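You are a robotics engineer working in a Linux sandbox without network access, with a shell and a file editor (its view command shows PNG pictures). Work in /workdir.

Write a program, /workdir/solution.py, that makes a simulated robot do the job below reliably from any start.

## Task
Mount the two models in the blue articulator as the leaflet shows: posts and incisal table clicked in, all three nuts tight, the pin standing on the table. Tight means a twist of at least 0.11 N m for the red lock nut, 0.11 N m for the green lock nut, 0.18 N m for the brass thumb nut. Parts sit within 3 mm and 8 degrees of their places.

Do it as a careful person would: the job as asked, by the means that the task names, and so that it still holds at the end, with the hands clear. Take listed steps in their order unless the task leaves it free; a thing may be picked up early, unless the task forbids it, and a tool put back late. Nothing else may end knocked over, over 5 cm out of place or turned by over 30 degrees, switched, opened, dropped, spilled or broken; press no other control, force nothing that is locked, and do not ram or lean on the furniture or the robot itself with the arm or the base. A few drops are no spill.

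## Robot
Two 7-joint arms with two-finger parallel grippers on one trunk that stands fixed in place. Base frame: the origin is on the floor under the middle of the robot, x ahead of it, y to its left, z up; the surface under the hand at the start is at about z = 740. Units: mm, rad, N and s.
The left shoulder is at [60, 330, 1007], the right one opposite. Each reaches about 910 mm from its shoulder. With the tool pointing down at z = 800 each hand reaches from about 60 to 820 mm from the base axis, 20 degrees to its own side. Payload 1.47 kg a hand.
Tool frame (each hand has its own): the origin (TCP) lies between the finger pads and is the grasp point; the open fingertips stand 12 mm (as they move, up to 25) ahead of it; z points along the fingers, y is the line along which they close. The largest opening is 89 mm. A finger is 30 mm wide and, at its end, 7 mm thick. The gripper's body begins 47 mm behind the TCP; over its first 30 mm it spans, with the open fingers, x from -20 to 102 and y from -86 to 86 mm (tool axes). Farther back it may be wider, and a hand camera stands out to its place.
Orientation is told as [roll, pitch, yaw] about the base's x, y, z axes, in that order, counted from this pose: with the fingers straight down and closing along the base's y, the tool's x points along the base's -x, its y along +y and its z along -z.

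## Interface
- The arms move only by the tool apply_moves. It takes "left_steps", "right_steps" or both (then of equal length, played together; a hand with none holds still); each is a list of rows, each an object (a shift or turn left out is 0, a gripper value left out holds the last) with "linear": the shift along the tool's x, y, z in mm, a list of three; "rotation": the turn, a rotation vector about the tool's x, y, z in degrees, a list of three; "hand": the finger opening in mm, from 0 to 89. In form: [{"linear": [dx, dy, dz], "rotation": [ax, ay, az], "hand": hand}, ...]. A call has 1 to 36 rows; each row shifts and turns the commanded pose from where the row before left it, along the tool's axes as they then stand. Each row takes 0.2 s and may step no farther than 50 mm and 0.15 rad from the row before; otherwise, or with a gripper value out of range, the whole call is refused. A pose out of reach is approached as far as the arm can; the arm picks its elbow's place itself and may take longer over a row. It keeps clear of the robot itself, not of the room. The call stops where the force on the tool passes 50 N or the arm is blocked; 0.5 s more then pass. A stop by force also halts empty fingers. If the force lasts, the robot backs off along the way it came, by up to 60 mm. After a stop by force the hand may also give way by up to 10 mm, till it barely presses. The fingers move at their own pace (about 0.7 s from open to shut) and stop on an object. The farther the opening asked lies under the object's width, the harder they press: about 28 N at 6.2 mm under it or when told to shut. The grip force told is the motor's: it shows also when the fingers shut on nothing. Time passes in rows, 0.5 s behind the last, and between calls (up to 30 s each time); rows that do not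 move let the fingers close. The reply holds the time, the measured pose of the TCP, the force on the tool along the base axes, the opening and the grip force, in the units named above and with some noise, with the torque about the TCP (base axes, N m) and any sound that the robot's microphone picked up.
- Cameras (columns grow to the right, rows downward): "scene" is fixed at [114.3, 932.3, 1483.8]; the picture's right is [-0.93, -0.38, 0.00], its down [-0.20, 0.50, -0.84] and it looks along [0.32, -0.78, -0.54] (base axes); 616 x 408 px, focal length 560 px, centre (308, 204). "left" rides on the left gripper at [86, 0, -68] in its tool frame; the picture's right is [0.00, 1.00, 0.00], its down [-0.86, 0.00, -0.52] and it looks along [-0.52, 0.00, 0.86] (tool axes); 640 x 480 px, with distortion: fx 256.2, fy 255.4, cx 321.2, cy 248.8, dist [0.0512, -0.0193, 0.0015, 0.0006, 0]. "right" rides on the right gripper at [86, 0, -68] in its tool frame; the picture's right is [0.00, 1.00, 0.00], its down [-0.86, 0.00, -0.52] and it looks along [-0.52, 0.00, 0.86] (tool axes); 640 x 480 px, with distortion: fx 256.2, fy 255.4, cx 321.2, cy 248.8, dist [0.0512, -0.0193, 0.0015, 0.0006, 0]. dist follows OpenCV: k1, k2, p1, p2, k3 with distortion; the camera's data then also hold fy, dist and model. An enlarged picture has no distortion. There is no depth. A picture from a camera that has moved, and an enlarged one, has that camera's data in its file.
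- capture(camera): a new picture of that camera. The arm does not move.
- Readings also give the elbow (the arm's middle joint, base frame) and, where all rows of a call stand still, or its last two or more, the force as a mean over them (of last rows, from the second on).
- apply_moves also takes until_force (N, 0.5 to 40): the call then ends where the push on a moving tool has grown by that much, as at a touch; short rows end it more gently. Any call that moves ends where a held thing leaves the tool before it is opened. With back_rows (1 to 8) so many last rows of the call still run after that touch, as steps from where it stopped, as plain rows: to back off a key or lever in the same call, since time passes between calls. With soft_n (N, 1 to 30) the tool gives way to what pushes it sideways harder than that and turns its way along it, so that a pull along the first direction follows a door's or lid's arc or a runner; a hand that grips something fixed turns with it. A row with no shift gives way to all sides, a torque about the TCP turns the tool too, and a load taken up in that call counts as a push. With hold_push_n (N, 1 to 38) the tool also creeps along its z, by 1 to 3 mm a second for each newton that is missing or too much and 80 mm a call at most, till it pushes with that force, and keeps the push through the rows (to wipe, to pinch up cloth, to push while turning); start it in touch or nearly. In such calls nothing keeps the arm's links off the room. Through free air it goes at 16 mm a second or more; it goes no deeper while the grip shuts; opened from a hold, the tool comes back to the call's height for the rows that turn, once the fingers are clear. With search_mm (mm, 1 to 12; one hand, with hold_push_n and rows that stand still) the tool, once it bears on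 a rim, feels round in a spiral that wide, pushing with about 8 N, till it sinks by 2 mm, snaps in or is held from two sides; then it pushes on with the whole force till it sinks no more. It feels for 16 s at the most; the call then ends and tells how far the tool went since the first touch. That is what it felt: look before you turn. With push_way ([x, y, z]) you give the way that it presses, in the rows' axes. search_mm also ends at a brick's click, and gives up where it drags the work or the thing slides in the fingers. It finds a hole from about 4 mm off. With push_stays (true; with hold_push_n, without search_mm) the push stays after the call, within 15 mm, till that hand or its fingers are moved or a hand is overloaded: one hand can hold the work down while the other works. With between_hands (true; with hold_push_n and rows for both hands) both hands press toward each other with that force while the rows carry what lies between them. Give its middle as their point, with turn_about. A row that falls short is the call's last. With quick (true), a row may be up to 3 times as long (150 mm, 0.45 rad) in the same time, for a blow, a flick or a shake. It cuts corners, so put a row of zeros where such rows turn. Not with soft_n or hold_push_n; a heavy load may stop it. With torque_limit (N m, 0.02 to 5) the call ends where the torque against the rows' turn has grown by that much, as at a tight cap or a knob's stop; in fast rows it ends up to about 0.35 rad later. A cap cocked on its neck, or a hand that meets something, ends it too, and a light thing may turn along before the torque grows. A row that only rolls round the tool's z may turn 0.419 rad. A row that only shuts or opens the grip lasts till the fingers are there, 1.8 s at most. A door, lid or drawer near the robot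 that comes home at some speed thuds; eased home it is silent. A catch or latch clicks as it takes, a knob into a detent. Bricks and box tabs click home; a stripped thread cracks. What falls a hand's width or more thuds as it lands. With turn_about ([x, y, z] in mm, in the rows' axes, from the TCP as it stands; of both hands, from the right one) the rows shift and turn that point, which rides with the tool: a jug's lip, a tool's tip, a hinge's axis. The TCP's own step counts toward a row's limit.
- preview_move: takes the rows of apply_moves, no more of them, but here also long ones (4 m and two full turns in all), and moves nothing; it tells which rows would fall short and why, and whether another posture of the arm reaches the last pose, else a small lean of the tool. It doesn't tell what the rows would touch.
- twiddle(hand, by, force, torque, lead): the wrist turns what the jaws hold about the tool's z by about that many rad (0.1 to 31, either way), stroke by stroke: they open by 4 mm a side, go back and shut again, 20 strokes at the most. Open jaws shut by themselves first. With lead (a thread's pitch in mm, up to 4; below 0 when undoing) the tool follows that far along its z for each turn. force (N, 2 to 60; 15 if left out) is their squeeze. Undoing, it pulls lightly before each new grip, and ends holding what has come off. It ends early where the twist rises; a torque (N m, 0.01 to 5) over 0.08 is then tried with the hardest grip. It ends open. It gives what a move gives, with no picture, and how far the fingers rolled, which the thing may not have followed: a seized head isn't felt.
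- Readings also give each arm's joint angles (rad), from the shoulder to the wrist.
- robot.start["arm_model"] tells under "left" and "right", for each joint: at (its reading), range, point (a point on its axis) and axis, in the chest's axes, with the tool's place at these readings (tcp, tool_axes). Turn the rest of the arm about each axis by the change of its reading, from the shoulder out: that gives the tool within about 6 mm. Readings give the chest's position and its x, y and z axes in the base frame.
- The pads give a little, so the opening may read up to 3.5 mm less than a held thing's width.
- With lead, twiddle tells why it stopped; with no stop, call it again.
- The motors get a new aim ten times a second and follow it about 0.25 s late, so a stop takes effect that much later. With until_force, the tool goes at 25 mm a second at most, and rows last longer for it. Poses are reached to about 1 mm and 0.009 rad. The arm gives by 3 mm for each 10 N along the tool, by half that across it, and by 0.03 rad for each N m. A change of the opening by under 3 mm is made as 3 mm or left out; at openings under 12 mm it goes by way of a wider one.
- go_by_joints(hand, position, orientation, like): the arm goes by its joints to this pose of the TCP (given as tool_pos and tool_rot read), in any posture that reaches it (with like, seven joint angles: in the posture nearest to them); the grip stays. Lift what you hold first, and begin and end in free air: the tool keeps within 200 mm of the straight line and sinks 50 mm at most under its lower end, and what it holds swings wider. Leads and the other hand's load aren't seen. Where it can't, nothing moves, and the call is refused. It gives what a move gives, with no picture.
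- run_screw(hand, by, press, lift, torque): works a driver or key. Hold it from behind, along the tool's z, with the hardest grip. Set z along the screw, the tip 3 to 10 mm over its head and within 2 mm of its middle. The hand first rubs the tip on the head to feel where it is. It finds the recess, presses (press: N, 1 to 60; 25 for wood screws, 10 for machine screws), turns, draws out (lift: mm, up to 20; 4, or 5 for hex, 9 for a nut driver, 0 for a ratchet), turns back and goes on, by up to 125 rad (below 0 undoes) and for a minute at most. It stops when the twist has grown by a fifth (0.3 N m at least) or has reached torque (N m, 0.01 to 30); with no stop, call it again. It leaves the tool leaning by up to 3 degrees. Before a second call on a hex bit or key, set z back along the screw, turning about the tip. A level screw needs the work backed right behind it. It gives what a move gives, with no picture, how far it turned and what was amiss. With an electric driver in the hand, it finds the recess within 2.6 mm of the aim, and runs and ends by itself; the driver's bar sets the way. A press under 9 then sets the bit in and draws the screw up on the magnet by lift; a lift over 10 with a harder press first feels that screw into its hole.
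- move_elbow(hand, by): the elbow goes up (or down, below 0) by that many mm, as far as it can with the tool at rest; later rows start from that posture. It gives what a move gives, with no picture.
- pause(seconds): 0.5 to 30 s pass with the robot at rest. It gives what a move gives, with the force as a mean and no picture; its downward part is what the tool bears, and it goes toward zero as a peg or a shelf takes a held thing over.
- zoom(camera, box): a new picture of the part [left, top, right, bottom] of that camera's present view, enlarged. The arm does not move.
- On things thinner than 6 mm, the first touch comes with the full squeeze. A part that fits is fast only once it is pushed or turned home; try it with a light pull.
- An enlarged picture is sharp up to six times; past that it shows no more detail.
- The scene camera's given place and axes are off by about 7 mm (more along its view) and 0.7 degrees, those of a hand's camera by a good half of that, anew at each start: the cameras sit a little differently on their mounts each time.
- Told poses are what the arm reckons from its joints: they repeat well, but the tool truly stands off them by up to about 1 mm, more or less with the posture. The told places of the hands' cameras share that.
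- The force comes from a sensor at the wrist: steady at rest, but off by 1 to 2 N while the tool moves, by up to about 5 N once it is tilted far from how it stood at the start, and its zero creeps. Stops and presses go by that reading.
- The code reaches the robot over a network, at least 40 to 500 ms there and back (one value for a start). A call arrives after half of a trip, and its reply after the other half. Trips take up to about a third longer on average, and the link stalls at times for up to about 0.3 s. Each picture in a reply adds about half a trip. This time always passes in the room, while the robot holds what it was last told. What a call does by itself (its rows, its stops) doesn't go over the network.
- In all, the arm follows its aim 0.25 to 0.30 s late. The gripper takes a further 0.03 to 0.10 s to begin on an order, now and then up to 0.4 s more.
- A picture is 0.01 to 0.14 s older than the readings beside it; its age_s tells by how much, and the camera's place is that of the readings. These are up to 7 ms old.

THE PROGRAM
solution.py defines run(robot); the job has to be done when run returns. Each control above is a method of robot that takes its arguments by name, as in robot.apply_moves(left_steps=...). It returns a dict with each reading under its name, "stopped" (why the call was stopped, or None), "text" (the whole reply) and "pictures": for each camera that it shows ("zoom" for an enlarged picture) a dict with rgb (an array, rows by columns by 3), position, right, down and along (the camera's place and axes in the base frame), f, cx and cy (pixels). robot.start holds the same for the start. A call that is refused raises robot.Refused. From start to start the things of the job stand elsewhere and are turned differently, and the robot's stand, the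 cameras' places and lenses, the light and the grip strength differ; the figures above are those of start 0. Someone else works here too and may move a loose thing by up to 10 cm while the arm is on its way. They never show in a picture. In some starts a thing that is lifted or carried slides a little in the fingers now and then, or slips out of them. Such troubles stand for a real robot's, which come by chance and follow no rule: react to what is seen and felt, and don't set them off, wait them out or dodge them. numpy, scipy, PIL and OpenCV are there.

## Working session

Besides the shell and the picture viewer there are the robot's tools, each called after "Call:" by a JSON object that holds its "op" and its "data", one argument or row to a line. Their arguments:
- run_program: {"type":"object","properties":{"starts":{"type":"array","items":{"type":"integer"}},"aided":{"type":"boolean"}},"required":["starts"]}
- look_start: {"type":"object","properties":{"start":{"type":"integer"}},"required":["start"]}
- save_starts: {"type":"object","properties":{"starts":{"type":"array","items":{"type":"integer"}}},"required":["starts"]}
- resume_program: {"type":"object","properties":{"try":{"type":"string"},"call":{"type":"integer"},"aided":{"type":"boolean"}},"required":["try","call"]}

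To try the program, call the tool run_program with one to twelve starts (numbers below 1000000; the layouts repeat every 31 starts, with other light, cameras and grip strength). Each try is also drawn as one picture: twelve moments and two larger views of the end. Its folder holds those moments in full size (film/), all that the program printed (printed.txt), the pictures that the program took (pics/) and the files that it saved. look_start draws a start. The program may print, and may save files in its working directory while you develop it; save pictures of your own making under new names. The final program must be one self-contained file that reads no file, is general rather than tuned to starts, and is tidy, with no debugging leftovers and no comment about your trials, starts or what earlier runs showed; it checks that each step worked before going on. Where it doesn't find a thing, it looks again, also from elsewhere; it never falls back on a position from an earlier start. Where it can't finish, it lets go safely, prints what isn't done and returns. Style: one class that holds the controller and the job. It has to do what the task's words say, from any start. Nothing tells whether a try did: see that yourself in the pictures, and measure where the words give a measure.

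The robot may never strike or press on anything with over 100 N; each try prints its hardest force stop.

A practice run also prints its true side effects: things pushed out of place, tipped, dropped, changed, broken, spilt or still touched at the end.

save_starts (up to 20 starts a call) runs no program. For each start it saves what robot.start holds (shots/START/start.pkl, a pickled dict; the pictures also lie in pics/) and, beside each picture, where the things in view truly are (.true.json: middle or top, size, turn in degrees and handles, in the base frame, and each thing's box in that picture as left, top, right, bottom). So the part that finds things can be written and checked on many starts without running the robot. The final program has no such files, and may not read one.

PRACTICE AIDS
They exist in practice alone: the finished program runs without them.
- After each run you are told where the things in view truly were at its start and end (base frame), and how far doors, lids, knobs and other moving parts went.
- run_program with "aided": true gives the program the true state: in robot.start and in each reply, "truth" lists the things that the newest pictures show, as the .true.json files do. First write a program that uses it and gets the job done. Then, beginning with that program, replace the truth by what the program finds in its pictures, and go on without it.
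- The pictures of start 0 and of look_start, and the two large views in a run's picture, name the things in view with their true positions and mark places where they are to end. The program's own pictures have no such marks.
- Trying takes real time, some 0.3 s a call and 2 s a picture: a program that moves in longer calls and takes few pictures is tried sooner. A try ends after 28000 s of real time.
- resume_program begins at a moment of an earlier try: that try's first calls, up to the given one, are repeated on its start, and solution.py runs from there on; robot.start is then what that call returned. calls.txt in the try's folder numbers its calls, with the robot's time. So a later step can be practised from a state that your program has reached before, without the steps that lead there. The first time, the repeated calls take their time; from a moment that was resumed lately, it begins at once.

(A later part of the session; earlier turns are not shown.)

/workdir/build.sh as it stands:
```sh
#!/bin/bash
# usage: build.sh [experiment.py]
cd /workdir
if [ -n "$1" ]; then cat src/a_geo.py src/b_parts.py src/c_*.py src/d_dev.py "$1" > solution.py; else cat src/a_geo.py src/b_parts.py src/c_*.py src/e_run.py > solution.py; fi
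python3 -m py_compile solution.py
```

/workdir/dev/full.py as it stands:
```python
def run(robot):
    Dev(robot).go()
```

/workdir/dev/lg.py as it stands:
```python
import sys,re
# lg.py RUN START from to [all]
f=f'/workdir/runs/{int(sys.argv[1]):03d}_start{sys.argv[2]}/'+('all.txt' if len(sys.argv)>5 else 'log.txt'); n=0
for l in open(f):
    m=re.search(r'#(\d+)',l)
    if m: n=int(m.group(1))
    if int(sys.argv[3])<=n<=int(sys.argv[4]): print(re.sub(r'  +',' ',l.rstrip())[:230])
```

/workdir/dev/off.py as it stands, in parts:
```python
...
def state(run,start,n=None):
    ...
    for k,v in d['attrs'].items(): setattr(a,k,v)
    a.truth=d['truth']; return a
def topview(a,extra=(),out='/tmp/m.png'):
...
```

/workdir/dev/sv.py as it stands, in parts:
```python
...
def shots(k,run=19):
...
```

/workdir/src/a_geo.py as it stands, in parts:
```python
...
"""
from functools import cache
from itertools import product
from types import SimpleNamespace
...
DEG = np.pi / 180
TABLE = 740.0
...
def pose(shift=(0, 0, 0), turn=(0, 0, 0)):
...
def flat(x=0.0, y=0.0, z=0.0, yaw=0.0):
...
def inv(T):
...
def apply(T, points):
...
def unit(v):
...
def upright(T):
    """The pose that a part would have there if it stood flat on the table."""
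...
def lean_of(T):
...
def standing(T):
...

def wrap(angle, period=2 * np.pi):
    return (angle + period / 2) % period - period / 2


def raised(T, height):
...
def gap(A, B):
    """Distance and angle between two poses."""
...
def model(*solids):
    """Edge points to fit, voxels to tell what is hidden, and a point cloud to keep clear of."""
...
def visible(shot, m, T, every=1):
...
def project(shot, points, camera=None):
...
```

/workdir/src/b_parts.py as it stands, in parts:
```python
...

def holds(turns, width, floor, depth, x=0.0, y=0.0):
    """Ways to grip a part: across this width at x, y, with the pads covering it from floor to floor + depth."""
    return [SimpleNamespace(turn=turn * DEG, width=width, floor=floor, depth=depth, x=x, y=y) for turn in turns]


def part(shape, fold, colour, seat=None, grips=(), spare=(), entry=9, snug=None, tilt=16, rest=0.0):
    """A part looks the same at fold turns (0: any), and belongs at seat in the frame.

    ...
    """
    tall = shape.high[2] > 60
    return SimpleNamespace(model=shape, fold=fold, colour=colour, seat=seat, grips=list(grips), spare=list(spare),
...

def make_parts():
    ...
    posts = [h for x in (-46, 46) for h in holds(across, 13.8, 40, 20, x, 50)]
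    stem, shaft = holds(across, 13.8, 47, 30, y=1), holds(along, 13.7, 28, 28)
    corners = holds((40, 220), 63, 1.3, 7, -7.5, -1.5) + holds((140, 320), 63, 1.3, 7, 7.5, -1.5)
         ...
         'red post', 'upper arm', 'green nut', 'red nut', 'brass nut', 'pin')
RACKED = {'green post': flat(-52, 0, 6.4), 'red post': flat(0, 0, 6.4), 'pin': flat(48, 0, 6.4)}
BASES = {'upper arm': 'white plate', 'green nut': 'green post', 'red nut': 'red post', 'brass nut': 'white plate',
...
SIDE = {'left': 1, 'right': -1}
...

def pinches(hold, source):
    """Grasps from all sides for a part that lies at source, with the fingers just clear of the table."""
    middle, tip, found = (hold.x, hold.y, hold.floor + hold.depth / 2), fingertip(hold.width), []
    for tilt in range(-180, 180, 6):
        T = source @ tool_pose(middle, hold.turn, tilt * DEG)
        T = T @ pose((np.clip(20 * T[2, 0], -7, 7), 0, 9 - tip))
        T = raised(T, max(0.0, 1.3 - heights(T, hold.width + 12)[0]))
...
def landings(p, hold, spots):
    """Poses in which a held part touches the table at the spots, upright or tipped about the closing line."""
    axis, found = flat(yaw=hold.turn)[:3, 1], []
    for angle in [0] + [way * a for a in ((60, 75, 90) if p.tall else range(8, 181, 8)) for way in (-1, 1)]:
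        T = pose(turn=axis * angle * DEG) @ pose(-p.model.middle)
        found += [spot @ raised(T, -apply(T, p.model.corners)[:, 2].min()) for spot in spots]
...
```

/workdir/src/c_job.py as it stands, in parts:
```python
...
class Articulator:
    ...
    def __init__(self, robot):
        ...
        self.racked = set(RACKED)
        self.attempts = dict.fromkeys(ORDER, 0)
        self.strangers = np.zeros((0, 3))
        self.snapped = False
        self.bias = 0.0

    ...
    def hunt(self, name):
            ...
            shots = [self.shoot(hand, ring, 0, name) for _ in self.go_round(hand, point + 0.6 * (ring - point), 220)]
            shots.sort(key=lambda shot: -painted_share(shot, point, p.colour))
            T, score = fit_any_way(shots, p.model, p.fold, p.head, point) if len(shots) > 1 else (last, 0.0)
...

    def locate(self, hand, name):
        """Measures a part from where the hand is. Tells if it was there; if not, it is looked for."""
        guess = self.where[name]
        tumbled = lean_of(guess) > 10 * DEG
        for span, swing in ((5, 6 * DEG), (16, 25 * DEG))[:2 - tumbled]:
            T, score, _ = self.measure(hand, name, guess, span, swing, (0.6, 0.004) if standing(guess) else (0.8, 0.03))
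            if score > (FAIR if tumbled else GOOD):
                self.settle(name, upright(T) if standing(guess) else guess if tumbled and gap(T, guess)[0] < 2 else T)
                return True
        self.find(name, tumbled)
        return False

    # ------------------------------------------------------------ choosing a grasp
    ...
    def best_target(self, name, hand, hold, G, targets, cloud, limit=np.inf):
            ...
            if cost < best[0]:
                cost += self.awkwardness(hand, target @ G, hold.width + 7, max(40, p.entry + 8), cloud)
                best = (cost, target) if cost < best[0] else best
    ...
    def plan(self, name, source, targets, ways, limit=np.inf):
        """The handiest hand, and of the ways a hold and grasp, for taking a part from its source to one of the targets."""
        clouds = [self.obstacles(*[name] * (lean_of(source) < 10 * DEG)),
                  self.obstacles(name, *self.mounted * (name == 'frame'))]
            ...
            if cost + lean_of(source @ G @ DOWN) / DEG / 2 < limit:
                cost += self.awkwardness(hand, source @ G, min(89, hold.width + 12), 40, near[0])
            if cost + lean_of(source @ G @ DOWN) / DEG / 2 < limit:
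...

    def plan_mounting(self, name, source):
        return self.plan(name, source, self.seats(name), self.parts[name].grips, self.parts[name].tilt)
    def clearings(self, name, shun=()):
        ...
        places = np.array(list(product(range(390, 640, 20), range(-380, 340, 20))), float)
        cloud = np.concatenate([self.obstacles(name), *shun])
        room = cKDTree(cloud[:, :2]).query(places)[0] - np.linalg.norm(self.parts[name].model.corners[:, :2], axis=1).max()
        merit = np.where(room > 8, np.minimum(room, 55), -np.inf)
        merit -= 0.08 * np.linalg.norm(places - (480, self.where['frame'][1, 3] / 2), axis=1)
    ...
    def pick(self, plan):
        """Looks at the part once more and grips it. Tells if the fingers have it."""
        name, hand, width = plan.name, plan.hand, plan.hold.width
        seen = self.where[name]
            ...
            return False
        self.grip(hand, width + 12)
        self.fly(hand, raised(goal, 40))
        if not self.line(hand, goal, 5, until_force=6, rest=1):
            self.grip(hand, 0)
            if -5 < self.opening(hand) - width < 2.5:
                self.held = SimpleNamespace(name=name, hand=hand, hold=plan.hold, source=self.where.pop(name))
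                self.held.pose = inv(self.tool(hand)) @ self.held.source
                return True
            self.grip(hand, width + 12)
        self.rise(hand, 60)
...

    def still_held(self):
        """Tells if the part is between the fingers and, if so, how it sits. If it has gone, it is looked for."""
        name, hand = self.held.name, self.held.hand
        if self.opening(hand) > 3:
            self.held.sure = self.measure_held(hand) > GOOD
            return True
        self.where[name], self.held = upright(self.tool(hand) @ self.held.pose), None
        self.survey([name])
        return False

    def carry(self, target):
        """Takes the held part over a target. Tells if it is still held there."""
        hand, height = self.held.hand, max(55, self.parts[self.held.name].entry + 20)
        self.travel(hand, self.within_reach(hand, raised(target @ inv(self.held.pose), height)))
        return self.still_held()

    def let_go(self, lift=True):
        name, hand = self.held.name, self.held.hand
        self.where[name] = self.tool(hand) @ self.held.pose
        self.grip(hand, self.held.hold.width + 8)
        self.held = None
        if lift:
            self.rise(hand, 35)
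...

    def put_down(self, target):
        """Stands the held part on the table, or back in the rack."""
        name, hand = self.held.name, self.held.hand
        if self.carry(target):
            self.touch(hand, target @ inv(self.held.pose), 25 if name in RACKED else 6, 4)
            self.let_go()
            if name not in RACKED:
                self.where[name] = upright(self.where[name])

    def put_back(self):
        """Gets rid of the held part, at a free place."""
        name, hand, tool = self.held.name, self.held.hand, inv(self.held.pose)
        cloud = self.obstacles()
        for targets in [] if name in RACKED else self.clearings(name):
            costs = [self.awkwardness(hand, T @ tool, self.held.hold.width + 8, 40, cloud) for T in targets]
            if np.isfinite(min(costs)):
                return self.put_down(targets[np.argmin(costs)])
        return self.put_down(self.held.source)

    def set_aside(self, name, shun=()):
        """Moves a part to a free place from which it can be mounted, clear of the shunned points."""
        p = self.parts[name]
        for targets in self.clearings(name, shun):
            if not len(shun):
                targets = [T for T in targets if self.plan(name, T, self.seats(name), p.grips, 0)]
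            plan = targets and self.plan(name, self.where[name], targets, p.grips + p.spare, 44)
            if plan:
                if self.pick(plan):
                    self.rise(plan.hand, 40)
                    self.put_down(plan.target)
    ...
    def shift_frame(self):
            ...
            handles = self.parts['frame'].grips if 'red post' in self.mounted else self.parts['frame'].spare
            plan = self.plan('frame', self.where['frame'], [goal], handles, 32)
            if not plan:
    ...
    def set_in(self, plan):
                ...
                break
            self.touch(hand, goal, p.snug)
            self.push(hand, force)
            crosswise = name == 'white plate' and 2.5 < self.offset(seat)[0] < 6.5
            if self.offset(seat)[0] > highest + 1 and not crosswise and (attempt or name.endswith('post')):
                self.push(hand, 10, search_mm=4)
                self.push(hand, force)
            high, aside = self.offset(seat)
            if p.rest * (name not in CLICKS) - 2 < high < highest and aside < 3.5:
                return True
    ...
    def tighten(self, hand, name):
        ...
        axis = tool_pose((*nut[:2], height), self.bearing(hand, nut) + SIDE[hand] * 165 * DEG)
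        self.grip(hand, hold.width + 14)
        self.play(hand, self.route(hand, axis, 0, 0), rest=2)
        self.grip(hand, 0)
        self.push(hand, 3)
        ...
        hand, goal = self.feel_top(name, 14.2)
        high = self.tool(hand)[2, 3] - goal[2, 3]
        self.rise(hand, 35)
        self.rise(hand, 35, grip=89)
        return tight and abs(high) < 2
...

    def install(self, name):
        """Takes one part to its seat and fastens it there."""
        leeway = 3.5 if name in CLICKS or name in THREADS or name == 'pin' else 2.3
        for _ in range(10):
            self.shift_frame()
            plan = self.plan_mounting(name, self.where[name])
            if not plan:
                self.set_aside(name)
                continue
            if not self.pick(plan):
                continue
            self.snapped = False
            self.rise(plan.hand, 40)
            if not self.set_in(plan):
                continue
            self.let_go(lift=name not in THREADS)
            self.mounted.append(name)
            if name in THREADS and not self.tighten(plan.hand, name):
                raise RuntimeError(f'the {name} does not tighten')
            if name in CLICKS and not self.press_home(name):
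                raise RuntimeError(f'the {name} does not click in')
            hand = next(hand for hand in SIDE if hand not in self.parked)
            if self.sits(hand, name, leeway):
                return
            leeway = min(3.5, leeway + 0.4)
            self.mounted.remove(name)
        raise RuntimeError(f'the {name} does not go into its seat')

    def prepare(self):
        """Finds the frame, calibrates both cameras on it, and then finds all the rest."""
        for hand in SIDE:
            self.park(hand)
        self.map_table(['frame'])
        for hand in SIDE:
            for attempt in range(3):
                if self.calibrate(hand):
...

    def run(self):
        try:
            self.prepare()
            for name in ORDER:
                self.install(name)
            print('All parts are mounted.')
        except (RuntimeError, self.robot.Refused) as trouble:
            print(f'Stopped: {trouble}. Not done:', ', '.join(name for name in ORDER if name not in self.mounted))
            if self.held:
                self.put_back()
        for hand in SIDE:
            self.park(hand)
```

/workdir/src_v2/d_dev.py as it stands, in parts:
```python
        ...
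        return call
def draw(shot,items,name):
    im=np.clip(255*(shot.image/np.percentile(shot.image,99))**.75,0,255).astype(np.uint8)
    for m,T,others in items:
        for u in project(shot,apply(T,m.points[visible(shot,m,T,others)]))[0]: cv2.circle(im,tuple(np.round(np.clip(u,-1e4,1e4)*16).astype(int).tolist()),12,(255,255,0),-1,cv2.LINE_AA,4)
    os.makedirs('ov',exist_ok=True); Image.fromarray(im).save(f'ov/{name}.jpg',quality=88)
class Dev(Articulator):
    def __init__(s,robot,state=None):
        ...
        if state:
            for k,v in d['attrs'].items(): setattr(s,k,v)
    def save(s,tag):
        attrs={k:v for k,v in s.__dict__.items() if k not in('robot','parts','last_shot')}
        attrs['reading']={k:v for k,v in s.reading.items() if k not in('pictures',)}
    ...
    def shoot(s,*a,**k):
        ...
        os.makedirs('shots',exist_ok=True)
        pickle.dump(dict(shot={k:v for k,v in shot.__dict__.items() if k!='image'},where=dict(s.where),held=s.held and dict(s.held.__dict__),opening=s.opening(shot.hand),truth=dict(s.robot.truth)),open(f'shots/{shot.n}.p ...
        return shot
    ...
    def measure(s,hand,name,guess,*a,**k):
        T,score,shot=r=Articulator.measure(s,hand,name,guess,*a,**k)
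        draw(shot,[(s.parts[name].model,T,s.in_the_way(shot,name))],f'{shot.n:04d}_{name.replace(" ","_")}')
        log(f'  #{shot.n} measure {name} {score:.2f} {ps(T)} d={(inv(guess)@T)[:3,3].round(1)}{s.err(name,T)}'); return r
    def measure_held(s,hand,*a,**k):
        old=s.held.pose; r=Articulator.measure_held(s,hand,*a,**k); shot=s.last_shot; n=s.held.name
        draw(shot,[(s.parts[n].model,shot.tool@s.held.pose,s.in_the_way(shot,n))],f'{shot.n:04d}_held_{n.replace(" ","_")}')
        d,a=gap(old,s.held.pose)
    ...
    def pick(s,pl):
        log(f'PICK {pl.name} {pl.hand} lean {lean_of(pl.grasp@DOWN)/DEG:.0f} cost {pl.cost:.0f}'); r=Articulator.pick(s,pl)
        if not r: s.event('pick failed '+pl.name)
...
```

```bash
cd /workdir && cat > /tmp/ed1.py <<'EOF'
import re
def sub(path, old, new, count=1):
    s=open(path).read(); assert s.count(old)>=1, old[:60]; assert count!=1 or s.count(old)==1, ('multi',old[:60])
    open(path,'w').write(s.replace(old,new))
def method(path, name, new):
    s=open(path).read(); m=re.search(r'\n    def %s\(.*?(?=\n\n    def |\n\n    # ---|\Z)'%name, s, re.S); assert m, name
    open(path,'w').write(s[:m.start()]+('\n'+new.strip('\n') if new else '')+('\n' if m.end()==len(s) else '')+(s[m.end():] if new else s[m.end()+1:]))
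EOF
cat > /tmp/ed2.py <<'EOF'
import sys; sys.path.insert(0,'/tmp')
from ed1 import *
C='src/c_job.py'; B='src/b_parts.py'
sub(C,"shots.sort(key=lambda shot: -painted_share(shot, point, p.colour))","shots.sort(key=lambda shot: unit(point - shot.camera[:3, 3])[2])")
sub(C,"        self.snapped = False\n        self.bias","        self.shaken = False\n        self.snapped = False\n        self.bias")
sub(C,"        self.attempts = dict.fromkeys(ORDER, 0)\n","        self.leeway = {name: 2.3 if name in STACK else 3.5 for name in ORDER}\n")
sub(B,"RACKED = {","STACK = ('black plate', 'lower model', 'bite record', 'upper model', 'white plate', 'upper arm')\nRACKED = {")
sub(B,'''    axis, found = flat(yaw=hold.turn)[:3, 1], []
    for angle in [0] + [way * a for a in ((60, 75, 90) if p.tall else range(8, 181, 8)) for way in (-1, 1)]:
''','''    axis, found, stands = flat(yaw=hold.turn)[:3, 1], [], p.fold or not p.tall
    for angle in [0] * bool(stands) + [way * a for a in ((60, 75, 90) if p.tall else range(8, 181, 8)) for way in (-1, 1)]:
''')
sub(B,'''def pinches(hold, source):
    """Grasps from all sides for a part that lies at source, with the fingers just clear of the table."""
    middle, tip, found = (hold.x, hold.y, hold.floor + hold.depth / 2), fingertip(hold.width), []
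''','''def pinches(hold, source):
    """Grasps from all sides for a part that lies at source, with the fingers just clear of the table."""
    middle, tip, found = (hold.x, hold.y, hold.floor + hold.depth / 2), fingertip(hold.width), []
    if abs((source @ flat(yaw=hold.turn))[2, 1]) > (0.15 if lean_of(source) > 60 * DEG and hold.round else 0.5):
        return found
''')
sub(B,"floor=floor, depth=depth, x=x, y=y) for turn in turns]","floor=floor, depth=depth, x=x, y=y, round=len(turns) > 8)\n            for turn in turns]")
sub('src/a_geo.py',"def wrap(","def tumbled(T):\n    return lean_of(T) > 10 * DEG\n\n\ndef wrap(")
method(C,'locate','''
    def locate(self, hand, name):
        """Measures a part from where the hand is. Tells if it was there; if not, it is looked for."""
        guess = self.where[name]
        for span, swing in ((5, 6 * DEG), (16, 25 * DEG))[:2 - tumbled(guess)]:
            T, score, _ = self.measure(hand, name, guess, span, swing, (0.6, 0.004) if standing(guess) else (0.8, 0.03))
            if score > (FAIR if tumbled(guess) else GOOD):
                self.settle(name, upright(T) if standing(guess) else guess if tumbled(guess) and gap(T, guess)[0] < 2 else T)
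                return True
        self.find(name, tumbled(guess))
        return False
''')
sub(C,"self.obstacles(*[name] * (lean_of(source) < 10 * DEG)),","self.obstacles() if tumbled(source) else self.obstacles(name),")
method(C,'plan_mounting','''
    def plan_mounting(self, name):
        """A grasp that takes a part straight to its seat. Of parts that lie tumbled, only tall ones go that way."""
        p, source = self.parts[name], self.where[name]
        if not tumbled(source):
            return self.plan(name, source, self.seats(name), grasps(p.grips, p.tilt))
        ways = [(hold, G) for hold in (p.grips + p.spare) * p.tall for hold, G in pinches(hold, source)
                if lean_of(G @ DOWN) < (p.tilt + 9) * DEG]
        return self.plan(name, source, self.seats(name), ways)

    def plan_righting(self, name):
        """The grasp and the landing at a free place that bring a tumbled part nearest to upright."""
        p, source, best = self.parts[name], self.where[name], None
        for spots, hold in product(islice(self.clearings(name), 4), p.grips + p.spare):
            ways = pinches(hold, source)
            best = ways and self.plan(name, source, landings(p, hold, spots), ways, best.cost if best else np.inf) or best
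        return best

    def plan_moving(self, name, shun):
        """A grasp and a free place for a part: clear of the shunned points, or else one to mount it from."""
        p = self.parts[name]
        for spots in self.clearings(name, shun):
            if not len(shun):
                spots = [T for T in spots if self.plan(name, T, self.seats(name), grasps(p.grips, 0))]
            plan = spots and self.plan(name, self.where[name], spots, grasps(p.grips + p.spare, 44))
            if plan:
                return plan
        return None
''')
sub('src/a_geo.py',"from itertools import product","from itertools import islice, product")
sub(C,'''        cloud = np.concatenate([self.obstacles(name), *shun])
        room = cKDTree(cloud[:, :2]).query(places)[0] - np.linalg.norm(self.parts[name].model.corners[:, :2], axis=1).max()
''','''        cloud, m = np.concatenate([self.obstacles(name), *shun]), self.parts[name].model
        room = cKDTree(cloud[:, :2]).query(places)[0] - max(np.linalg.norm(m.corners[:, :2], axis=1).max(), m.middle[2])
''')
sub(C,'''                self.held.pose = inv(self.tool(hand)) @ self.held.source
''','''                self.held.pose = inv(self.tool(hand)) @ self.held.source
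                self.racked.discard(name)
''')
method(C,'still_held','''
    def still_held(self):
        """Tells if the part is between the fingers. If it has gone, it is looked for."""
        name, hand = self.held.name, self.held.hand
        if self.opening(hand) < self.held.hold.width - 4:
            self.grip(hand, 0)
        if self.opening(hand) > 3:
            return True
        self.where[name], self.held = upright(self.tool(hand) @ self.held.pose), None
        self.shaken |= self.near_frame(name, 45)
        self.find(name, fallen=True)
        self.shaken |= self.near_frame(name, 15)
        return False

    def near_frame(self, name, distance):
        frame, points = (apply(self.where[n], self.parts[n].model.cloud)[:, :2] for n in ('frame', name))
        return cKDTree(frame).query(points)[0].min() < distance
''')
method(C,'carry','''
    def carry(self, target):
        """Takes the held part over a target and finds how it sits in the fingers. Tells if it is still held."""
        hand, height = self.held.hand, max(55, self.parts[self.held.name].entry + 20)
        if not self.still_held():
            return False
        self.travel(hand, self.within_reach(hand, raised(target @ inv(self.held.pose), height)))
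        if not self.still_held():
            return False
        self.held.sure = self.measure_held(hand) > GOOD
        return True
''')
method(C,'put_down','''
    def put_down(self, target):
        """Sets the held part on the table, and looks how it has come to rest."""
        name, hand = self.held.name, self.held.hand
        if self.carry(target):
            self.touch(hand, target @ inv(self.held.pose), 8, 4)
            if self.still_held():
                self.let_go()
                if standing(self.where[name]):
                    self.where[name] = upright(self.where[name])
                else:
                    self.find(name, fallen=True)
''')
method(C,'put_back','''
    def put_back(self):
        """Gets rid of the held part, at a free place."""
        name, hand, hold, cloud = self.held.name, self.held.hand, self.held.hold, self.obstacles()
        offers = [self.best_target(name, hand, hold, inv(self.held.pose), landings(self.parts[name], hold, spots), cloud)
                  for spots in islice(self.clearings(name), 4)]
        self.put_down(min(offers + [(1e6, self.held.source)], key=lambda offer: offer[0])[1])
''')
method(C,'set_aside','''
    def set_aside(self, name, shun=()):
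        """Moves a part to a free place, setting it upright as far as the hand can."""
        plan = self.plan_righting(name) if tumbled(self.where[name]) else self.plan_moving(name, shun)
        if not plan:
            raise RuntimeError(f'cannot get hold of the {name}')
        if self.pick(plan):
            self.rise(plan.hand, 40)
            self.put_down(plan.target)
''')
sub(C,"[goal], handles, 32)","[goal], grasps(handles, 32))")
sub(C,'''            self.touch(hand, goal, p.snug)
            self.push(hand, force)
''','''            self.touch(hand, goal, p.snug)
            if not self.still_held():
                return False
            self.push(hand, force)
''')
sub(C,'''            high, aside = self.offset(seat)
''','''            if not self.still_held():
                return False
            high, aside = self.offset(seat)
''')
sub(C,'''        self.grip(hand, hold.width + 14)
        self.play(hand, self.route(hand, axis, 0, 0), rest=2)
''','''        if hand in self.parked or self.tool(hand)[2, 3] > height + 30:
            self.travel(hand, raised(axis, 35))
        self.grip(hand, hold.width + 14)
        self.play(hand, self.route(hand, axis, 0, 0), rest=2)
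''')
sub(C,'''        high = self.tool(hand)[2, 3] - goal[2, 3]
''','''        high = self.tool(hand)[2, 3] - goal[2, 3]
        self.where[name] = raised(self.nearest_seat(name), np.clip(high, 0, 12))
''')
method(C,'sits','''
    def sits(self, name):
        """Tells if a part is seen in its seat, level and true to within its leeway, in mm and degrees."""
        hand = next(hand for hand in SIDE if hand not in self.parked)
        self.locate(hand, 'frame')
        seat, leeway = self.nearest_seat(name), self.leeway[name]
        T, score, _ = self.measure(hand, name, seat, 4, doubt=(1.5, 0.02))
        if score < FAIR:
            self.where[name] = seat
            return not self.shaken
        (distance, angle), self.where[name] = gap(T, seat), T
        return distance < leeway and lean_of(T) < leeway * DEG and angle < 2 * leeway * DEG

    def review(self):
        """After a fall near the frame: clears it of strays, then checks that the top of its stack is in place."""
        strays = [name for name in ORDER if name not in self.mounted and self.near_frame(name, 2)]
        if strays:
            return self.set_aside(strays[-1])
        for name in [name for name in STACK if name in self.mounted][-1:]:
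            seat = self.nearest_seat(name)
            hand = max(SIDE, key=lambda hand: self.slack(hand, tool_pose(seat[:3, 3], 0)))
            next(self.go_round(hand, apply(seat, self.parts[name].model.corners), 200), None)
            if not self.sits(name):
                self.mounted.remove(name)
                return self.find(name, fallen=True)
        self.shaken = False
''')
method(C,'install','''
    def install(self, name):
        """Tries once to take a part to its seat and to fasten it there."""
        self.shift_frame()
        plan = self.plan_mounting(name)
        if not plan:
            return self.set_aside(name)
        if not self.pick(plan):
            return
        self.snapped = False
        self.rise(plan.hand, 40)
        if not self.set_in(plan):
            return
        self.let_go(lift=name not in THREADS)
        if name in THREADS and not (self.tighten(plan.hand, name) or self.tighten(plan.hand, name)):
            raise RuntimeError(f'the {name} does not tighten')
        if name in CLICKS and not self.press_home(name):
            raise RuntimeError(f'the {name} does not click in')
        if self.sits(name):
            self.mounted.append(name)
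        self.leeway[name] = min(3.5, self.leeway[name] + 0.4)

    def assemble(self):
        """Mounts the parts in the leaflet's order."""
        attempts = dict.fromkeys(ORDER, 0)
        while len(self.mounted) < len(ORDER):
            name = next(name for name in ORDER if name not in self.mounted)
            attempts[name] += 1
            if attempts[name] > 14:
                raise RuntimeError(f'the {name} does not go into its seat')
            if self.shaken:
                self.review()
            else:
                self.install(name)
''')
method(C,'run','''
    def run(self):
        try:
            self.prepare()
            self.assemble()
            print('All parts are mounted.')
        except (RuntimeError, self.robot.Refused) as trouble:
            print(f'Stopped: {trouble}. Not done:', ', '.join(name for name in ORDER if name not in self.mounted))
        with suppress(RuntimeError, self.robot.Refused):
            if self.held:
                self.put_back()
        for hand in SIDE:
            self.park(hand)
''')
sub('src/a_geo.py',"from functools import cache","from contextlib import suppress\nfrom functools import cache")
EOF
python3 /tmp/ed2.py && grep -n "mounted" src/c_job.py
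```

```text
19:        self.mounted = []
344:            self.where.update({rider: T @ inv(self.where[name]) @ self.where[rider] for rider in self.mounted})
432:                  self.obstacles(name, *self.mounted * (name == 'frame'))]
610:        loose = [name for name in self.where if name not in self.mounted and name not in RACKED and name != 'frame']
633:            if self.workable(self.where['frame'], -5 if self.mounted else 1) or 'red nut' in self.mounted:
639:            handles = self.parts['frame'].grips if 'red post' in self.mounted else self.parts['frame'].spare
707:        """Sets nearly shut fingers on a face of a mounted part. Returns the hand, and the pose for a seated part."""
788:        strays = [name for name in ORDER if name not in self.mounted and self.near_frame(name, 2)]
791:        for name in [name for name in STACK if name in self.mounted][-1:]:
796:                self.mounted.remove(name)
818:            self.mounted.append(name)
824:        while len(self.mounted) < len(ORDER):
825:            name = next(name for name in ORDER if name not in self.mounted)
850:            print('All parts are mounted.')
852:            print(f'Stopped: {trouble}. Not done:', ', '.join(name for name in ORDER if name not in self.mounted))
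```

```bash
cd /workdir && cat > /tmp/ed3.py <<'EOF'
import sys; sys.path.insert(0,'/tmp')
from ed1 import *
C='src/c_job.py'; D='src/d_dev.py'
sub(C,"if name not in self.mounted and name not in RACKED and name != 'frame']","if name not in self.mounted and name not in self.racked and name != 'frame']")
sub(C,"        if self.sits(name):\n            self.mounted.append","        if self.sits(name) or name in CLICKS or name in THREADS:\n            self.mounted.append")
sub(D,"def draw(shot,items,name):","def draw(shot,m,T,name):")
sub(D,"""    for m,T,others in items:
        for u in project(shot,apply(T,m.points[visible(shot,m,T,others)]))[0]: cv2""","""    for u in project(shot,apply(T,m.points[visible(shot,m,T)]))[0]: cv2""")
sub(D,"[(s.parts[name].model,T,s.in_the_way(shot,name))]","s.parts[name].model,T")
sub(D,"[(s.parts[n].model,shot.tool@s.held.pose,s.in_the_way(shot,n))]","s.parts[n].model,shot.tool@s.held.pose")
sub(D,"if k!='image'},where","if k not in('image','others')},name=(list(a[3:])+[k.get('name')])[0],where")
sub(D,"            for k,v in d['attrs'].items(): setattr(s,k,v)\n","            for k,v in d['attrs'].items(): setattr(s,k,v)\n            s.racked-=set(s.mounted); s.events=[]\n")
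method(D,'sits',"""
    def sits(s,name):
        r=Articulator.sits(s,name)
        if not r: s.event('does not sit '+name)
        return r
    def hunt(s,name):
        s.save('hunt '+name); t=time.time(); r=Articulator.hunt(s,name); T=s.where[name]
        s.event(f'hunt {name} {r} lean {lean_of(T)/DEG:.0f}'); log(f'  hunted {ps(T)} {s.err(name,T)} real {time.time()-t:.0f}'); return r
    def review(s): s.event('review'); return Articulator.review(s)
    def put_down(s,T): log('  PUT DOWN',ps(T),f'lean {lean_of(T)/DEG:.0f} hand lean {lean_of(T@inv(s.held.pose)@DOWN)/DEG:.0f}'); return Articulator.put_down(s,T)
    def feel_top(s,name,top):
        h,G=r=Articulator.feel_top(s,name,top); log('  top felt',name,ps(inv(G)@s.tool(h))); return r
    def go(s,job=None):
        t=time.time()
        try: (job or s.run)()
        except Exception: print(traceback.format_exc()[-900:])
        print(f't={s.robot.t} real={time.time()-t:.0f} calls={s.robot.n};','; '.join(s.events)[:700])
_fit=fit_any_way
def fit_any_way(shots,m,*a):
    T,score=r=_fit(shots,m,*a); log(f'  #{shots[0].n} any way {len(shots)} shots {score:.2f} {ps(T)} from {a[-1].round()}')
    for sh in shots: draw(sh,m,T,f'{sh.n:04d}_any')
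    return r

""")
sub(D,"lean {lean_of(pl.grasp@DOWN)/DEG:.0f} cost","lean {lean_of(pl.grasp@DOWN)/DEG:.0f} hand lean {lean_of(s.where[pl.name]@pl.grasp@DOWN)/DEG:.0f} turn {pl.hold.turn/DEG:.0f} cost")
sub('dev/off.py',"    a.truth=d['truth']","    a.racked-=set(a.mounted); a.truth=d['truth']")
EOF
python3 /tmp/ed3.py && ./build.sh dev/full.py && tail -25 src/d_dev.py | head -12 | cut -c1-150
cat > /tmp/t5.py <<'EOF'
import sys,time; sys.path.insert(0,'/workdir/dev')
from off import *
def lay(p,x,y,yaw,turn):
    T=flat(yaw=yaw)@pose(turn=np.array(turn)*DEG)@pose(-p.model.middle)
    return flat(x,y,TABLE)@raised(T,-apply(T,p.model.corners)[:,2].min())
a=state(22,35,120); rng=np.random.default_rng(0)
cases=[('white plate',(137,0,0)),('white plate',(90,0,0)),('black plate',(170,0,0)),('lower model',(180,0,0)),('upper model',(180,0,0)),('upper model',(-90,0,0)),('bite record',(180,0,0)),('incisal table',(90,0,0)),('incisal table',(180,0,0)),('upper arm',(175,0,0)),('red nut',(90,0,0)),('red nut',(180,0,0)),('pin',(87,0,0)),('green post',(0,90,0)),('green post',(88,0,0))]
for name,turn in cases:
    old=a.where[name]; p=a.parts[name]
    xy=old[:2,3] if name not in RACKED else next(a.clearings(name))[0][:2,3]+(60,0)
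    a.where[name]=lay(p,*xy,rng.uniform(0,6.28),turn); t=time.time(); out=f'{name} {turn} {xy.round()}'
    for k in range(4):
        pl=a.plan_mounting(name)
        if pl: out+=f' | mount lean {lean_of(a.where[name]@pl.grasp@DOWN)/DEG:.0f}>{lean_of(pl.target@pl.grasp@DOWN)/DEG:.0f}'; break
        pl=a.plan_righting(name)
        if not pl: out+=' | NONE'; break
        out+=f' | {pl.hand[0]} hand {lean_of(a.where[name]@pl.grasp@DOWN)/DEG:.0f}>{lean_of(pl.target@pl.grasp@DOWN)/DEG:.0f} part {lean_of(pl.target)/DEG:.0f}'
        a.where[name]=pl.target
        if lean_of(pl.target)<60*DEG: break
    print(out,f'{time.time()-t:.0f}s',flush=True); a.where[name]=old
EOF
export OMP_NUM_THREADS=1; timeout 550 python3 /tmp/t5.py
```

```text
    def line(s,hand,*a,**k):
        r=Articulator.line(s,hand,*a,**k)
        if getattr(s,'_goal',None) is not None: s._miss.append('%.1f,%.1f'%tuple((s.tool(hand)-s._goal)[:2,3]))
        return r
    def sits(s,name):
        r=Articulator.sits(s,name)
        if not r: s.event('does not sit '+name)
        return r
    def hunt(s,name):
        s.save('hunt '+name); t=time.time(); r=Articulator.hunt(s,name); T=s.where[name]
        s.event(f'hunt {name} {r} lean {lean_of(T)/DEG:.0f}'); log(f'  hunted {ps(T)} {s.err(name,T)} real {time.time()-t:.0f}'); return r
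    def review(s): s.event('review'); return Articulator.review(s)Traceback (most recent call last):
  File "/tmp/t5.py", line 13, in <module>
    pl=a.plan_mounting(name)
  File "/workdir/solution.py", line 1154, in plan_mounting
    ways = [(hold, G) for hold in (p.grips + p.spare) * p.tall for hold, G in pinches(hold, source)
                                  ~~~~~~~~~~~~~~~~~~~~^~~~~~~~
TypeError: can't multiply sequence by non-int of type 'numpy.bool'
```

```bash
cd /workdir && sed -i 's/tall = shape.high\[2\] > 60/tall = bool(shape.high[2] > 60)/' src/b_parts.py && ./build.sh dev/full.py && grep -c "def go(" src/d_dev.py; grep -n "def feel_top\|def go(" src/d_dev.py; export OMP_NUM_THREADS=1; timeout 560 python3 /tmp/t5.py
```

```text
1
118:    def feel_top(s,name,top):
120:    def go(s,job=None):
white plate (137, 0, 0) [708. 309.] | l hand 5>68 part 64 | r hand 40>8 part 16 5s
white plate (90, 0, 0) [708. 309.] | l hand 12>70 part 32 1s
black plate (170, 0, 0) [624.   0.] | NONE 5s
lower model (180, 0, 0) [573. 269.] | r hand 72>36 part 72 | r hand 42>14 part 16 9s
upper model (180, 0, 0) [501.  36.] | r hand 66>42 part 72 | r hand 36>28 part 8 10s
upper model (-90, 0, 0) [501.  36.] | l hand 48>26 part 16 5s
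bite record (180, 0, 0) [ 412. -131.] | r hand 30>78 part 72 | r hand 36>20 part 16 11s
incisal table (90, 0, 0) [548. 133.] | r hand 54>12 part 24 5s
incisal table (180, 0, 0) [548. 133.] | r hand 54>22 part 104 | r hand 56>16 part 32 23s
upper arm (175, 0, 0) [ 710. -233.] | r hand 49>54 part 72 | NONE 2s
red nut (90, 0, 0) [777.  62.] | r hand 54>12 part 24 2s
red nut (180, 0, 0) [777.  62.] | r hand 60>16 part 104 | r hand 56>16 part 32 12s
pin (87, 0, 0) [450. 100.] | mount lean 39>48 0s
green post (0, 90, 0) [450. 100.] | r hand 24>66 part 0 1s
green post (88, 0, 0) [450. 100.] | r hand 34>54 part 0 1s
```

```bash
cd /workdir && cat > /tmp/ed4.py <<'EOF'
import sys; sys.path.insert(0,'/tmp')
from ed1 import *
C='src/c_job.py'; B='src/b_parts.py'
s=open(B).read(); i=s.index('def holds('); j=s.index('def part(')
s=s[:i]+'''def holds(turns, width, floor, depth, x=0.0, y=0.0, gape=None):
    """Ways to grip a part: across this width at x, y, with the pads covering it from floor to floor + depth.

    Opened to gape, the fingers pass over the part.
    """
    return [SimpleNamespace(turn=turn * DEG, width=width, floor=floor, depth=depth, x=x, y=y, gape=gape or width + 8,
                            round=len(turns) > 8) for turn in turns]


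'''+s[j:]
open(B,'w').write(s)
sub(B,"holds(along, 13.7, 28, 28)","holds(along, 13.7, 28, 28, gape=40)")
sub(C,"target @ G, hold.width + 7, max","target @ G, hold.gape - 1, max")
sub(C,"min(89, hold.width + 12), 40, near[0])","hold.gape + 4, 40, near[0])")
sub(C,"name, hand, width = plan.name, plan.hand, plan.hold.width","name, hand, hold = plan.name, plan.hand, plan.hold")
sub(C,"        self.grip(hand, width + 12)\n        self.fly","        self.grip(hand, hold.gape + 4)\n        self.fly")
sub(C,"if -5 < self.opening(hand) - width < 2.5:","if -5 < self.opening(hand) - hold.width < 2.5:")
sub(C,"hold=plan.hold, source","hold=hold, source")
sub(C,"            self.grip(hand, width + 12)\n        self.rise(hand, 60)","            self.grip(hand, hold.gape + 4)\n        self.rise(hand, 60)")
sub(C,"self.grip(hand, self.held.hold.width + 8)","self.grip(hand, self.held.hold.gape)")
EOF
python3 /tmp/ed4.py; python3 dev/lg.py 22 35 203 216 all | cut -c1-200; sed -n '205,222p' runs/022_start35/calls.txt | cut -c1-100
```

```text
 #204 t=357.5 r [460.3, -529.9, 989.1] F [-0.1, -0.1, -0.1] w 88.3 | M [0.03, 0.0, 0.0] [-0.6 -0.1 0.1 2.1 0. 1.2 -1.5]
 #205 t=358.7 r [460.3, -529.9, 987.3] F [-0.2, -0.1, 0.1] w 88.3 | M [0.03, -0.02, 0.0] [-0.6 -0.1 0.1 2.1 0. 1.2 -1.5]
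 #206 t=361.8 l [707.9, 309.6, 837.7] F [0.3, 0.1, 0.1] w 88.3 | M [-0.02, 0.04, 0.03] [ 0. 0.7 0. 1.3 -0. 1.1 -0.9]
 #208 t=363.6 l [707.9, 309.9, 837.9] F [0.3, 0.1, -0.1] w 63.7 | M [-0.03, 0.04, 0.03] [ 0. 0.7 0. 1.3 -0. 1.1 -0.9]
 #209 t=364.8 l [708.0, 308.8, 802.6] F [0.5, 0.6, 0.0] w 63.7 | M [-0.08, 0.05, 0.03] [ 0. 0.8 0. 1.4 -0. 1. -0.9]
 #210 t=367.4 l until_force=6 [708.1, 309.0, 762.7] F [0.2, 0.1, 0.0] w 63.7 | M [-0.02, 0.02, 0.03] [ 0. 0.9 0. 1.4 -0. 0.9 -0.9]
 #211 t=368.9 l [708.5, 308.9, 763.1] F [0.4, 0.5, 2.3] w 51.5 | M [-0.1, 0.03, 0.04] [ 0. 0.9 0. 1.4 -0. 0.9 -0.9]
 #212 t=370.5 l [707.8, 308.9, 802.4] F [0.5, 0.5, -0.5] w 51.5 | M [-0.06, 0.06, 0.03] [ 0. 0.8 0. 1.4 -0. 1. -0.9]
 #213 t=372.4 l [685.4, 224.5, 886.5] F [0.3, 0.9, 0.0] w 0.0 | heard: thud / stopped in row 6 (left hand): the held thing left the tool; the commanded pose is now the measured one M [-0.09, 0.03, 0.0
 #214 t=375.5 l [635.7, 150.0, 1030.5] F [0.5, 0.4, -0.6] w 88.8 | M [-0.04, 0.02, -0.01] [ 0.4 0.1 -0. 1.9 -0.2 0.7 0.5]
205 358.7 s apply_moves
206 361.8 s apply_moves
207 361.9 s zoom
208 363.6 s apply_moves
209 364.8 s apply_moves
210 367.4 s apply_moves
211 368.9 s apply_moves
212 370.5 s apply_moves
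213 372.4 s apply_moves
214 375.5 s apply_moves
215 375.6 s zoom
216 376.0 s zoom
217 376.3 s zoom
218 379.2 s apply_moves
219 379.3 s zoom
220 379.7 s zoom
221 383.2 s go_by_joints
222 386.4 s apply_moves
```

```bash
cd /workdir && cat > dev/x.py <<'EOF'
def run(robot):
    d=Dev(robot,'/workdir/runs/022_start35/st/203.pkl'); d.robot.n=213
    d.note(robot.start); d.aim={h:d.tool(h) for h in SIDE}; d.parked={'right'}
    p=d.parts['white plate']; d.held=SimpleNamespace(name='white plate',hand='left',hold=p.grips[0],source=d.where.pop('white plate'),pose=inv(grasp(p.grips[0],0.25)))
    def job():
        d.still_held()
        for k in range(5):
            if 'white plate' not in d.mounted: d.install('white plate')
    d.go(job)
EOF
./build.sh dev/x.py
```

```text
(no output)
```

Call:
{"op": "resume_program", "data": {
  "try": "022_start35",
  "call": 213,
  "aided": true
}}

```text
start 35: the program ran to its end; ended at 421 s after 22 calls; force stops 0; side effects: none; picture: runs/024_start35/film.png
truly, at the start (base frame, mm): articulator frame middle [628.0, 8.0, 750.0], turned -89.0 degrees; incisal pin middle [700.0, 112.0, 789.0], turned -99.0 degrees; black mounting plate middle [468.0, 134.0, 746.0], turned 41.0 degrees; white mounting plate middle [708.0, 308.0, 755.0], turned 21.0 degrees; yellow lower model middle [571.0, 268.0, 752.0], turned -111.0 degrees; purple bite record middle [410.0, -134.0, 744.0], turned -14.0 degrees; green upper model middle [500.0, 36.0, 754.0], turned -76.0 degrees; upper arm middle [701.0, -231.0, 748.0], turned -99.0 degrees; red post middle [710.0, 157.0, 793.0], turned -99.0 degrees; red lock nut middle [777.0, 62.0, 747.0], turned 82.0 degrees; green post middle [718.0, 208.0, 793.0], turned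 -99.0 degrees; green lock nut middle [512.0, -264.0, 747.0], turned 67.0 degrees; incisal table middle [548.0, 134.0, 747.0], turned 152.0 degrees; brass thumb nut middle [742.0, -68.0, 747.0], turned 20.0 degrees; small steel ring middle [549.0, 395.0, 767.0], turned -90.0 degrees; large steel ring middle [549.0, 475.0, 767.0], turned -90.0 degrees
truly, at the end (base frame, mm): articulator frame middle [618.0, 0.0, 750.0], turned -90.0 degrees; incisal pin middle [700.0, 112.0, 789.0], turned -99.0 degrees; black mounting plate middle [625.0, 0.0, 758.0], turned 90.0 degrees; white mounting plate middle [668.0, 256.0, 752.0], turned -102.0 degrees; yellow lower model middle [625.0, 1.0, 772.0], turned -90.0 degrees; purple bite record middle [622.0, 1.0, 784.0], turned -90.0 degrees; green upper model middle [625.0, 1.0, 800.0], turned -90.0 degrees; upper arm middle [701.0, -231.0, 748.0], turned -99.0 degrees; red post middle [710.0, 157.0, 793.0], turned -99.0 degrees; red lock nut middle [777.0, 62.0, 747.0], turned 82.0 degrees; green post middle [718.0, 208.0, 793.0], turned -99.0 degrees; green lock nut middle [512.0, -264.0, 747.0], turned 67.0 degrees; incisal table middle [563.0, 0.0, 760.0], turned 90.0 degrees; brass thumb nut middle [742.0, -68.0, 747.0], turned 20.0 degrees; yellow silicone ring middle [634.0, 395.0, 767.0], turned -90.0 degrees; large ring liner middle [714.0, 395.0, 765.0], turned -90.0 degrees
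ile "solution.py", line 1677, in go
    try: (job or s.run)()
         ~~~~~~~~~~~~~~^^
  File "solution.py", line 1692, in job
    if 'white plate' not in d.mounted: d.install('white plate')
                                       ~~~~~~~~~^^^^^^^^^^^^^^^
  File "solution.py", line 1630, in install
    s.save(name); return Articulator.install(s,name)
                         ~~~~~~~~~~~~~~~~~~~^^^^^^^^
  File "solution.py", line 1503, in install
    return self.set_aside(name)
           ~~~~~~~~~~~~~~^^^^^^
  File "solution.py", line 1649, in set_aside
    def set_aside(s,name,*a): s.event('aside '+name); return Articulator.set_aside(s,name,*a)
                                                             ~~~~~~~~~~~~~~~~~~~~~^^^^^^^^^^^
  File "solution.py", line 1292, in set_aside
    raise RuntimeError(f'cannot get hold of the {name}')
RuntimeError: cannot get hold of the white plate

t=420.4 real=49 calls=235; #235 hunt white plate True lean 137; #235 aside white plate
```

```bash
cd /workdir && cat runs/024_start35/log.txt | cut -c1-200; ls runs/024_start35/ov; cat dev/mont.py | head -20; python3 dev/pics.py 24.35 $(ls runs/024_start35/ov | sed 's/_.*//; s/^0*/o/')
```

```text
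==== hunt white plate: call 214 t=375.4
  #233 any way 5 shots 0.63 [675.1 262.6 763.8] rpy[145.6 -27.9 -78.8] from [672. 260. 764.]
!! hunt white plate True lean 137
  hunted [675.1 262.6 763.8] rpy[145.6 -27.9 -78.8]  err[-0.  -0.8  0.9] 5 tilt 137 real 47
==== white plate: call 235 t=420.4
!! aside white plate
0227_any.jpg
0229_any.jpg
0231_any.jpg
0233_any.jpg
0235_any.jpg
import sys,pickle,numpy as np,cv2
from PIL import Image
def mont(ims,cols,out,scale=1.0,labels=None):
    h=max(i.shape[0] for i in ims);w=max(i.shape[1] for i in ims)
    rows=(len(ims)+cols-1)//cols
    W=np.zeros((rows*h,cols*w,3),np.uint8)
    for k,i in enumerate(ims):
        i=np.ascontiguousarray(i).copy()
        if labels: cv2.putText(i,str(labels[k]),(5,22),cv2.FONT_HERSHEY_SIMPLEX,0.7,(255,255,0),2)
        W[k//cols*h:k//cols*h+i.shape[0],k%cols*w:k%cols*w+i.shape[1]]=i
    if scale!=1: W=cv2.resize(W,None,fx=scale,fy=scale,interpolation=cv2.INTER_AREA)
    Image.fromarray(W).save(out)
```

View /tmp/m.png

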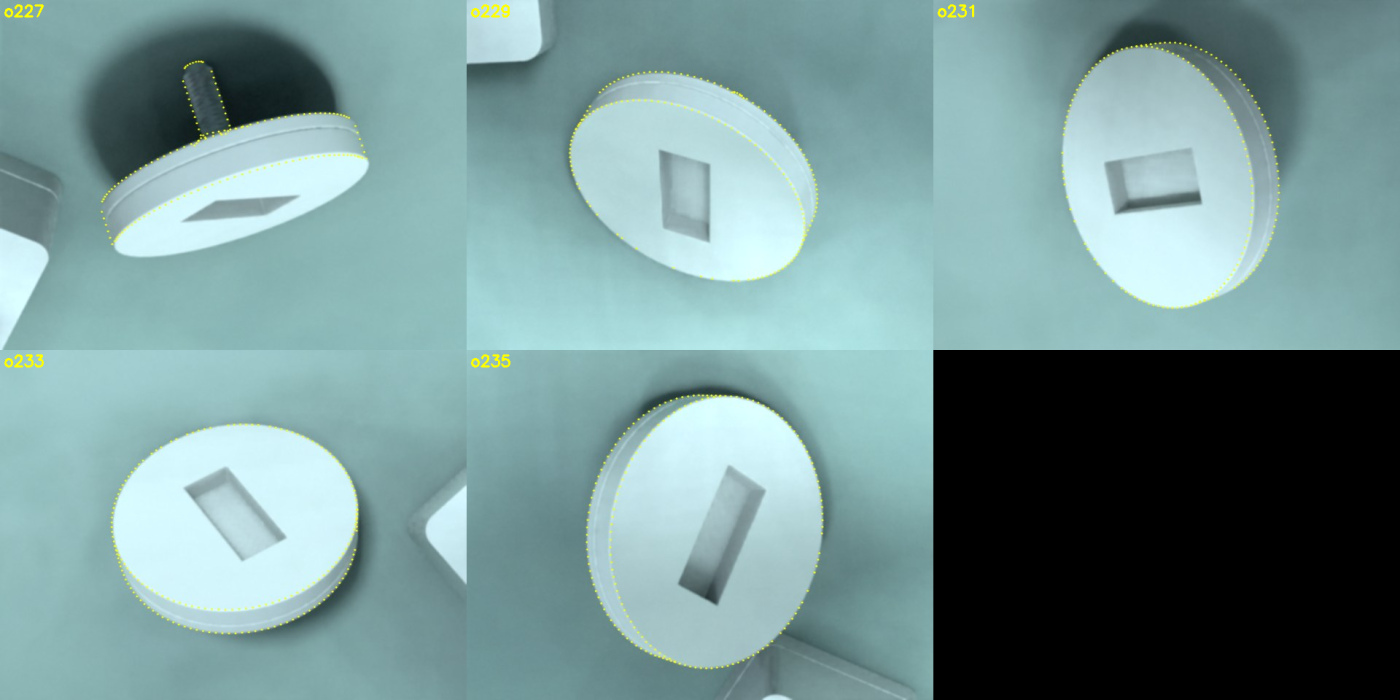

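```bash
cd /workdir && cat > /tmp/t6.py <<'EOF'
import sys,time; sys.path.insert(0,'/workdir/dev')
from off import *
a=state(int(sys.argv[1]),int(sys.argv[2]),int(sys.argv[3])); name=sys.argv[4]; p=a.parts[name]; S=a.where[name]; cloud=a.obstacles(); other=a.obstacles(name); own=apply(S,p.model.cloud)
for hold in p.grips+p.spare:
    out=[]
    for _,G in pinches(hold,S):
        T=S@G; o=hold.gape+4
        h=max(SIDE,key=lambda h:a.slack(h,T))
        out.append(f"{np.sign(T[2,0])*lean_of(T@DOWN)/DEG:.0f}:"+('ok' if min(a.awkwardness(h,T,o,40,cloud) for h in SIDE)<1e3 else 'T' if heights(T,o)[1]<3 or heights(T,o)[0]<.3 else 'R' if a.slack(h,raised(T,40))<0 else 'O' if hand_clearance(T,o,other)<1.5 else 'S' if min(hand_clearance(raised(T,k),o,own) for k in (0,20,40))<1.5 else 'W%d'%(a.wrist(h,T)/DEG)))
    if out: print(f'{hold.turn/DEG:.0f} w{hold.width} axis {(S@flat(yaw=hold.turn))[:3,1].round(2)}',' '.join(out))
topview(a)
EOF
python3 /tmp/t6.py 24 35 235 "white plate"
```

```text
45 w52 axis [-0.73  0.68  0.02] 43:R 49:R 55:R 61:R 67:R 73:R -71:T -65:T -59:T -53:T -47:T -41:T -35:O -29:O -23:O -17:O -11:O -5:O 2:O 7:O 13:O 19:O 25:O 31:R 37:R
225 w52 axis [ 0.73 -0.68 -0.02] -43:T -37:R -31:R -25:O -19:O -13:O -7:O -2:O 5:O 11:O 17:O 23:O 29:O 35:O 41:O 47:O 53:O 59:O 65:O 71:O -73:T -67:T -61:T -55:T -49:T
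```

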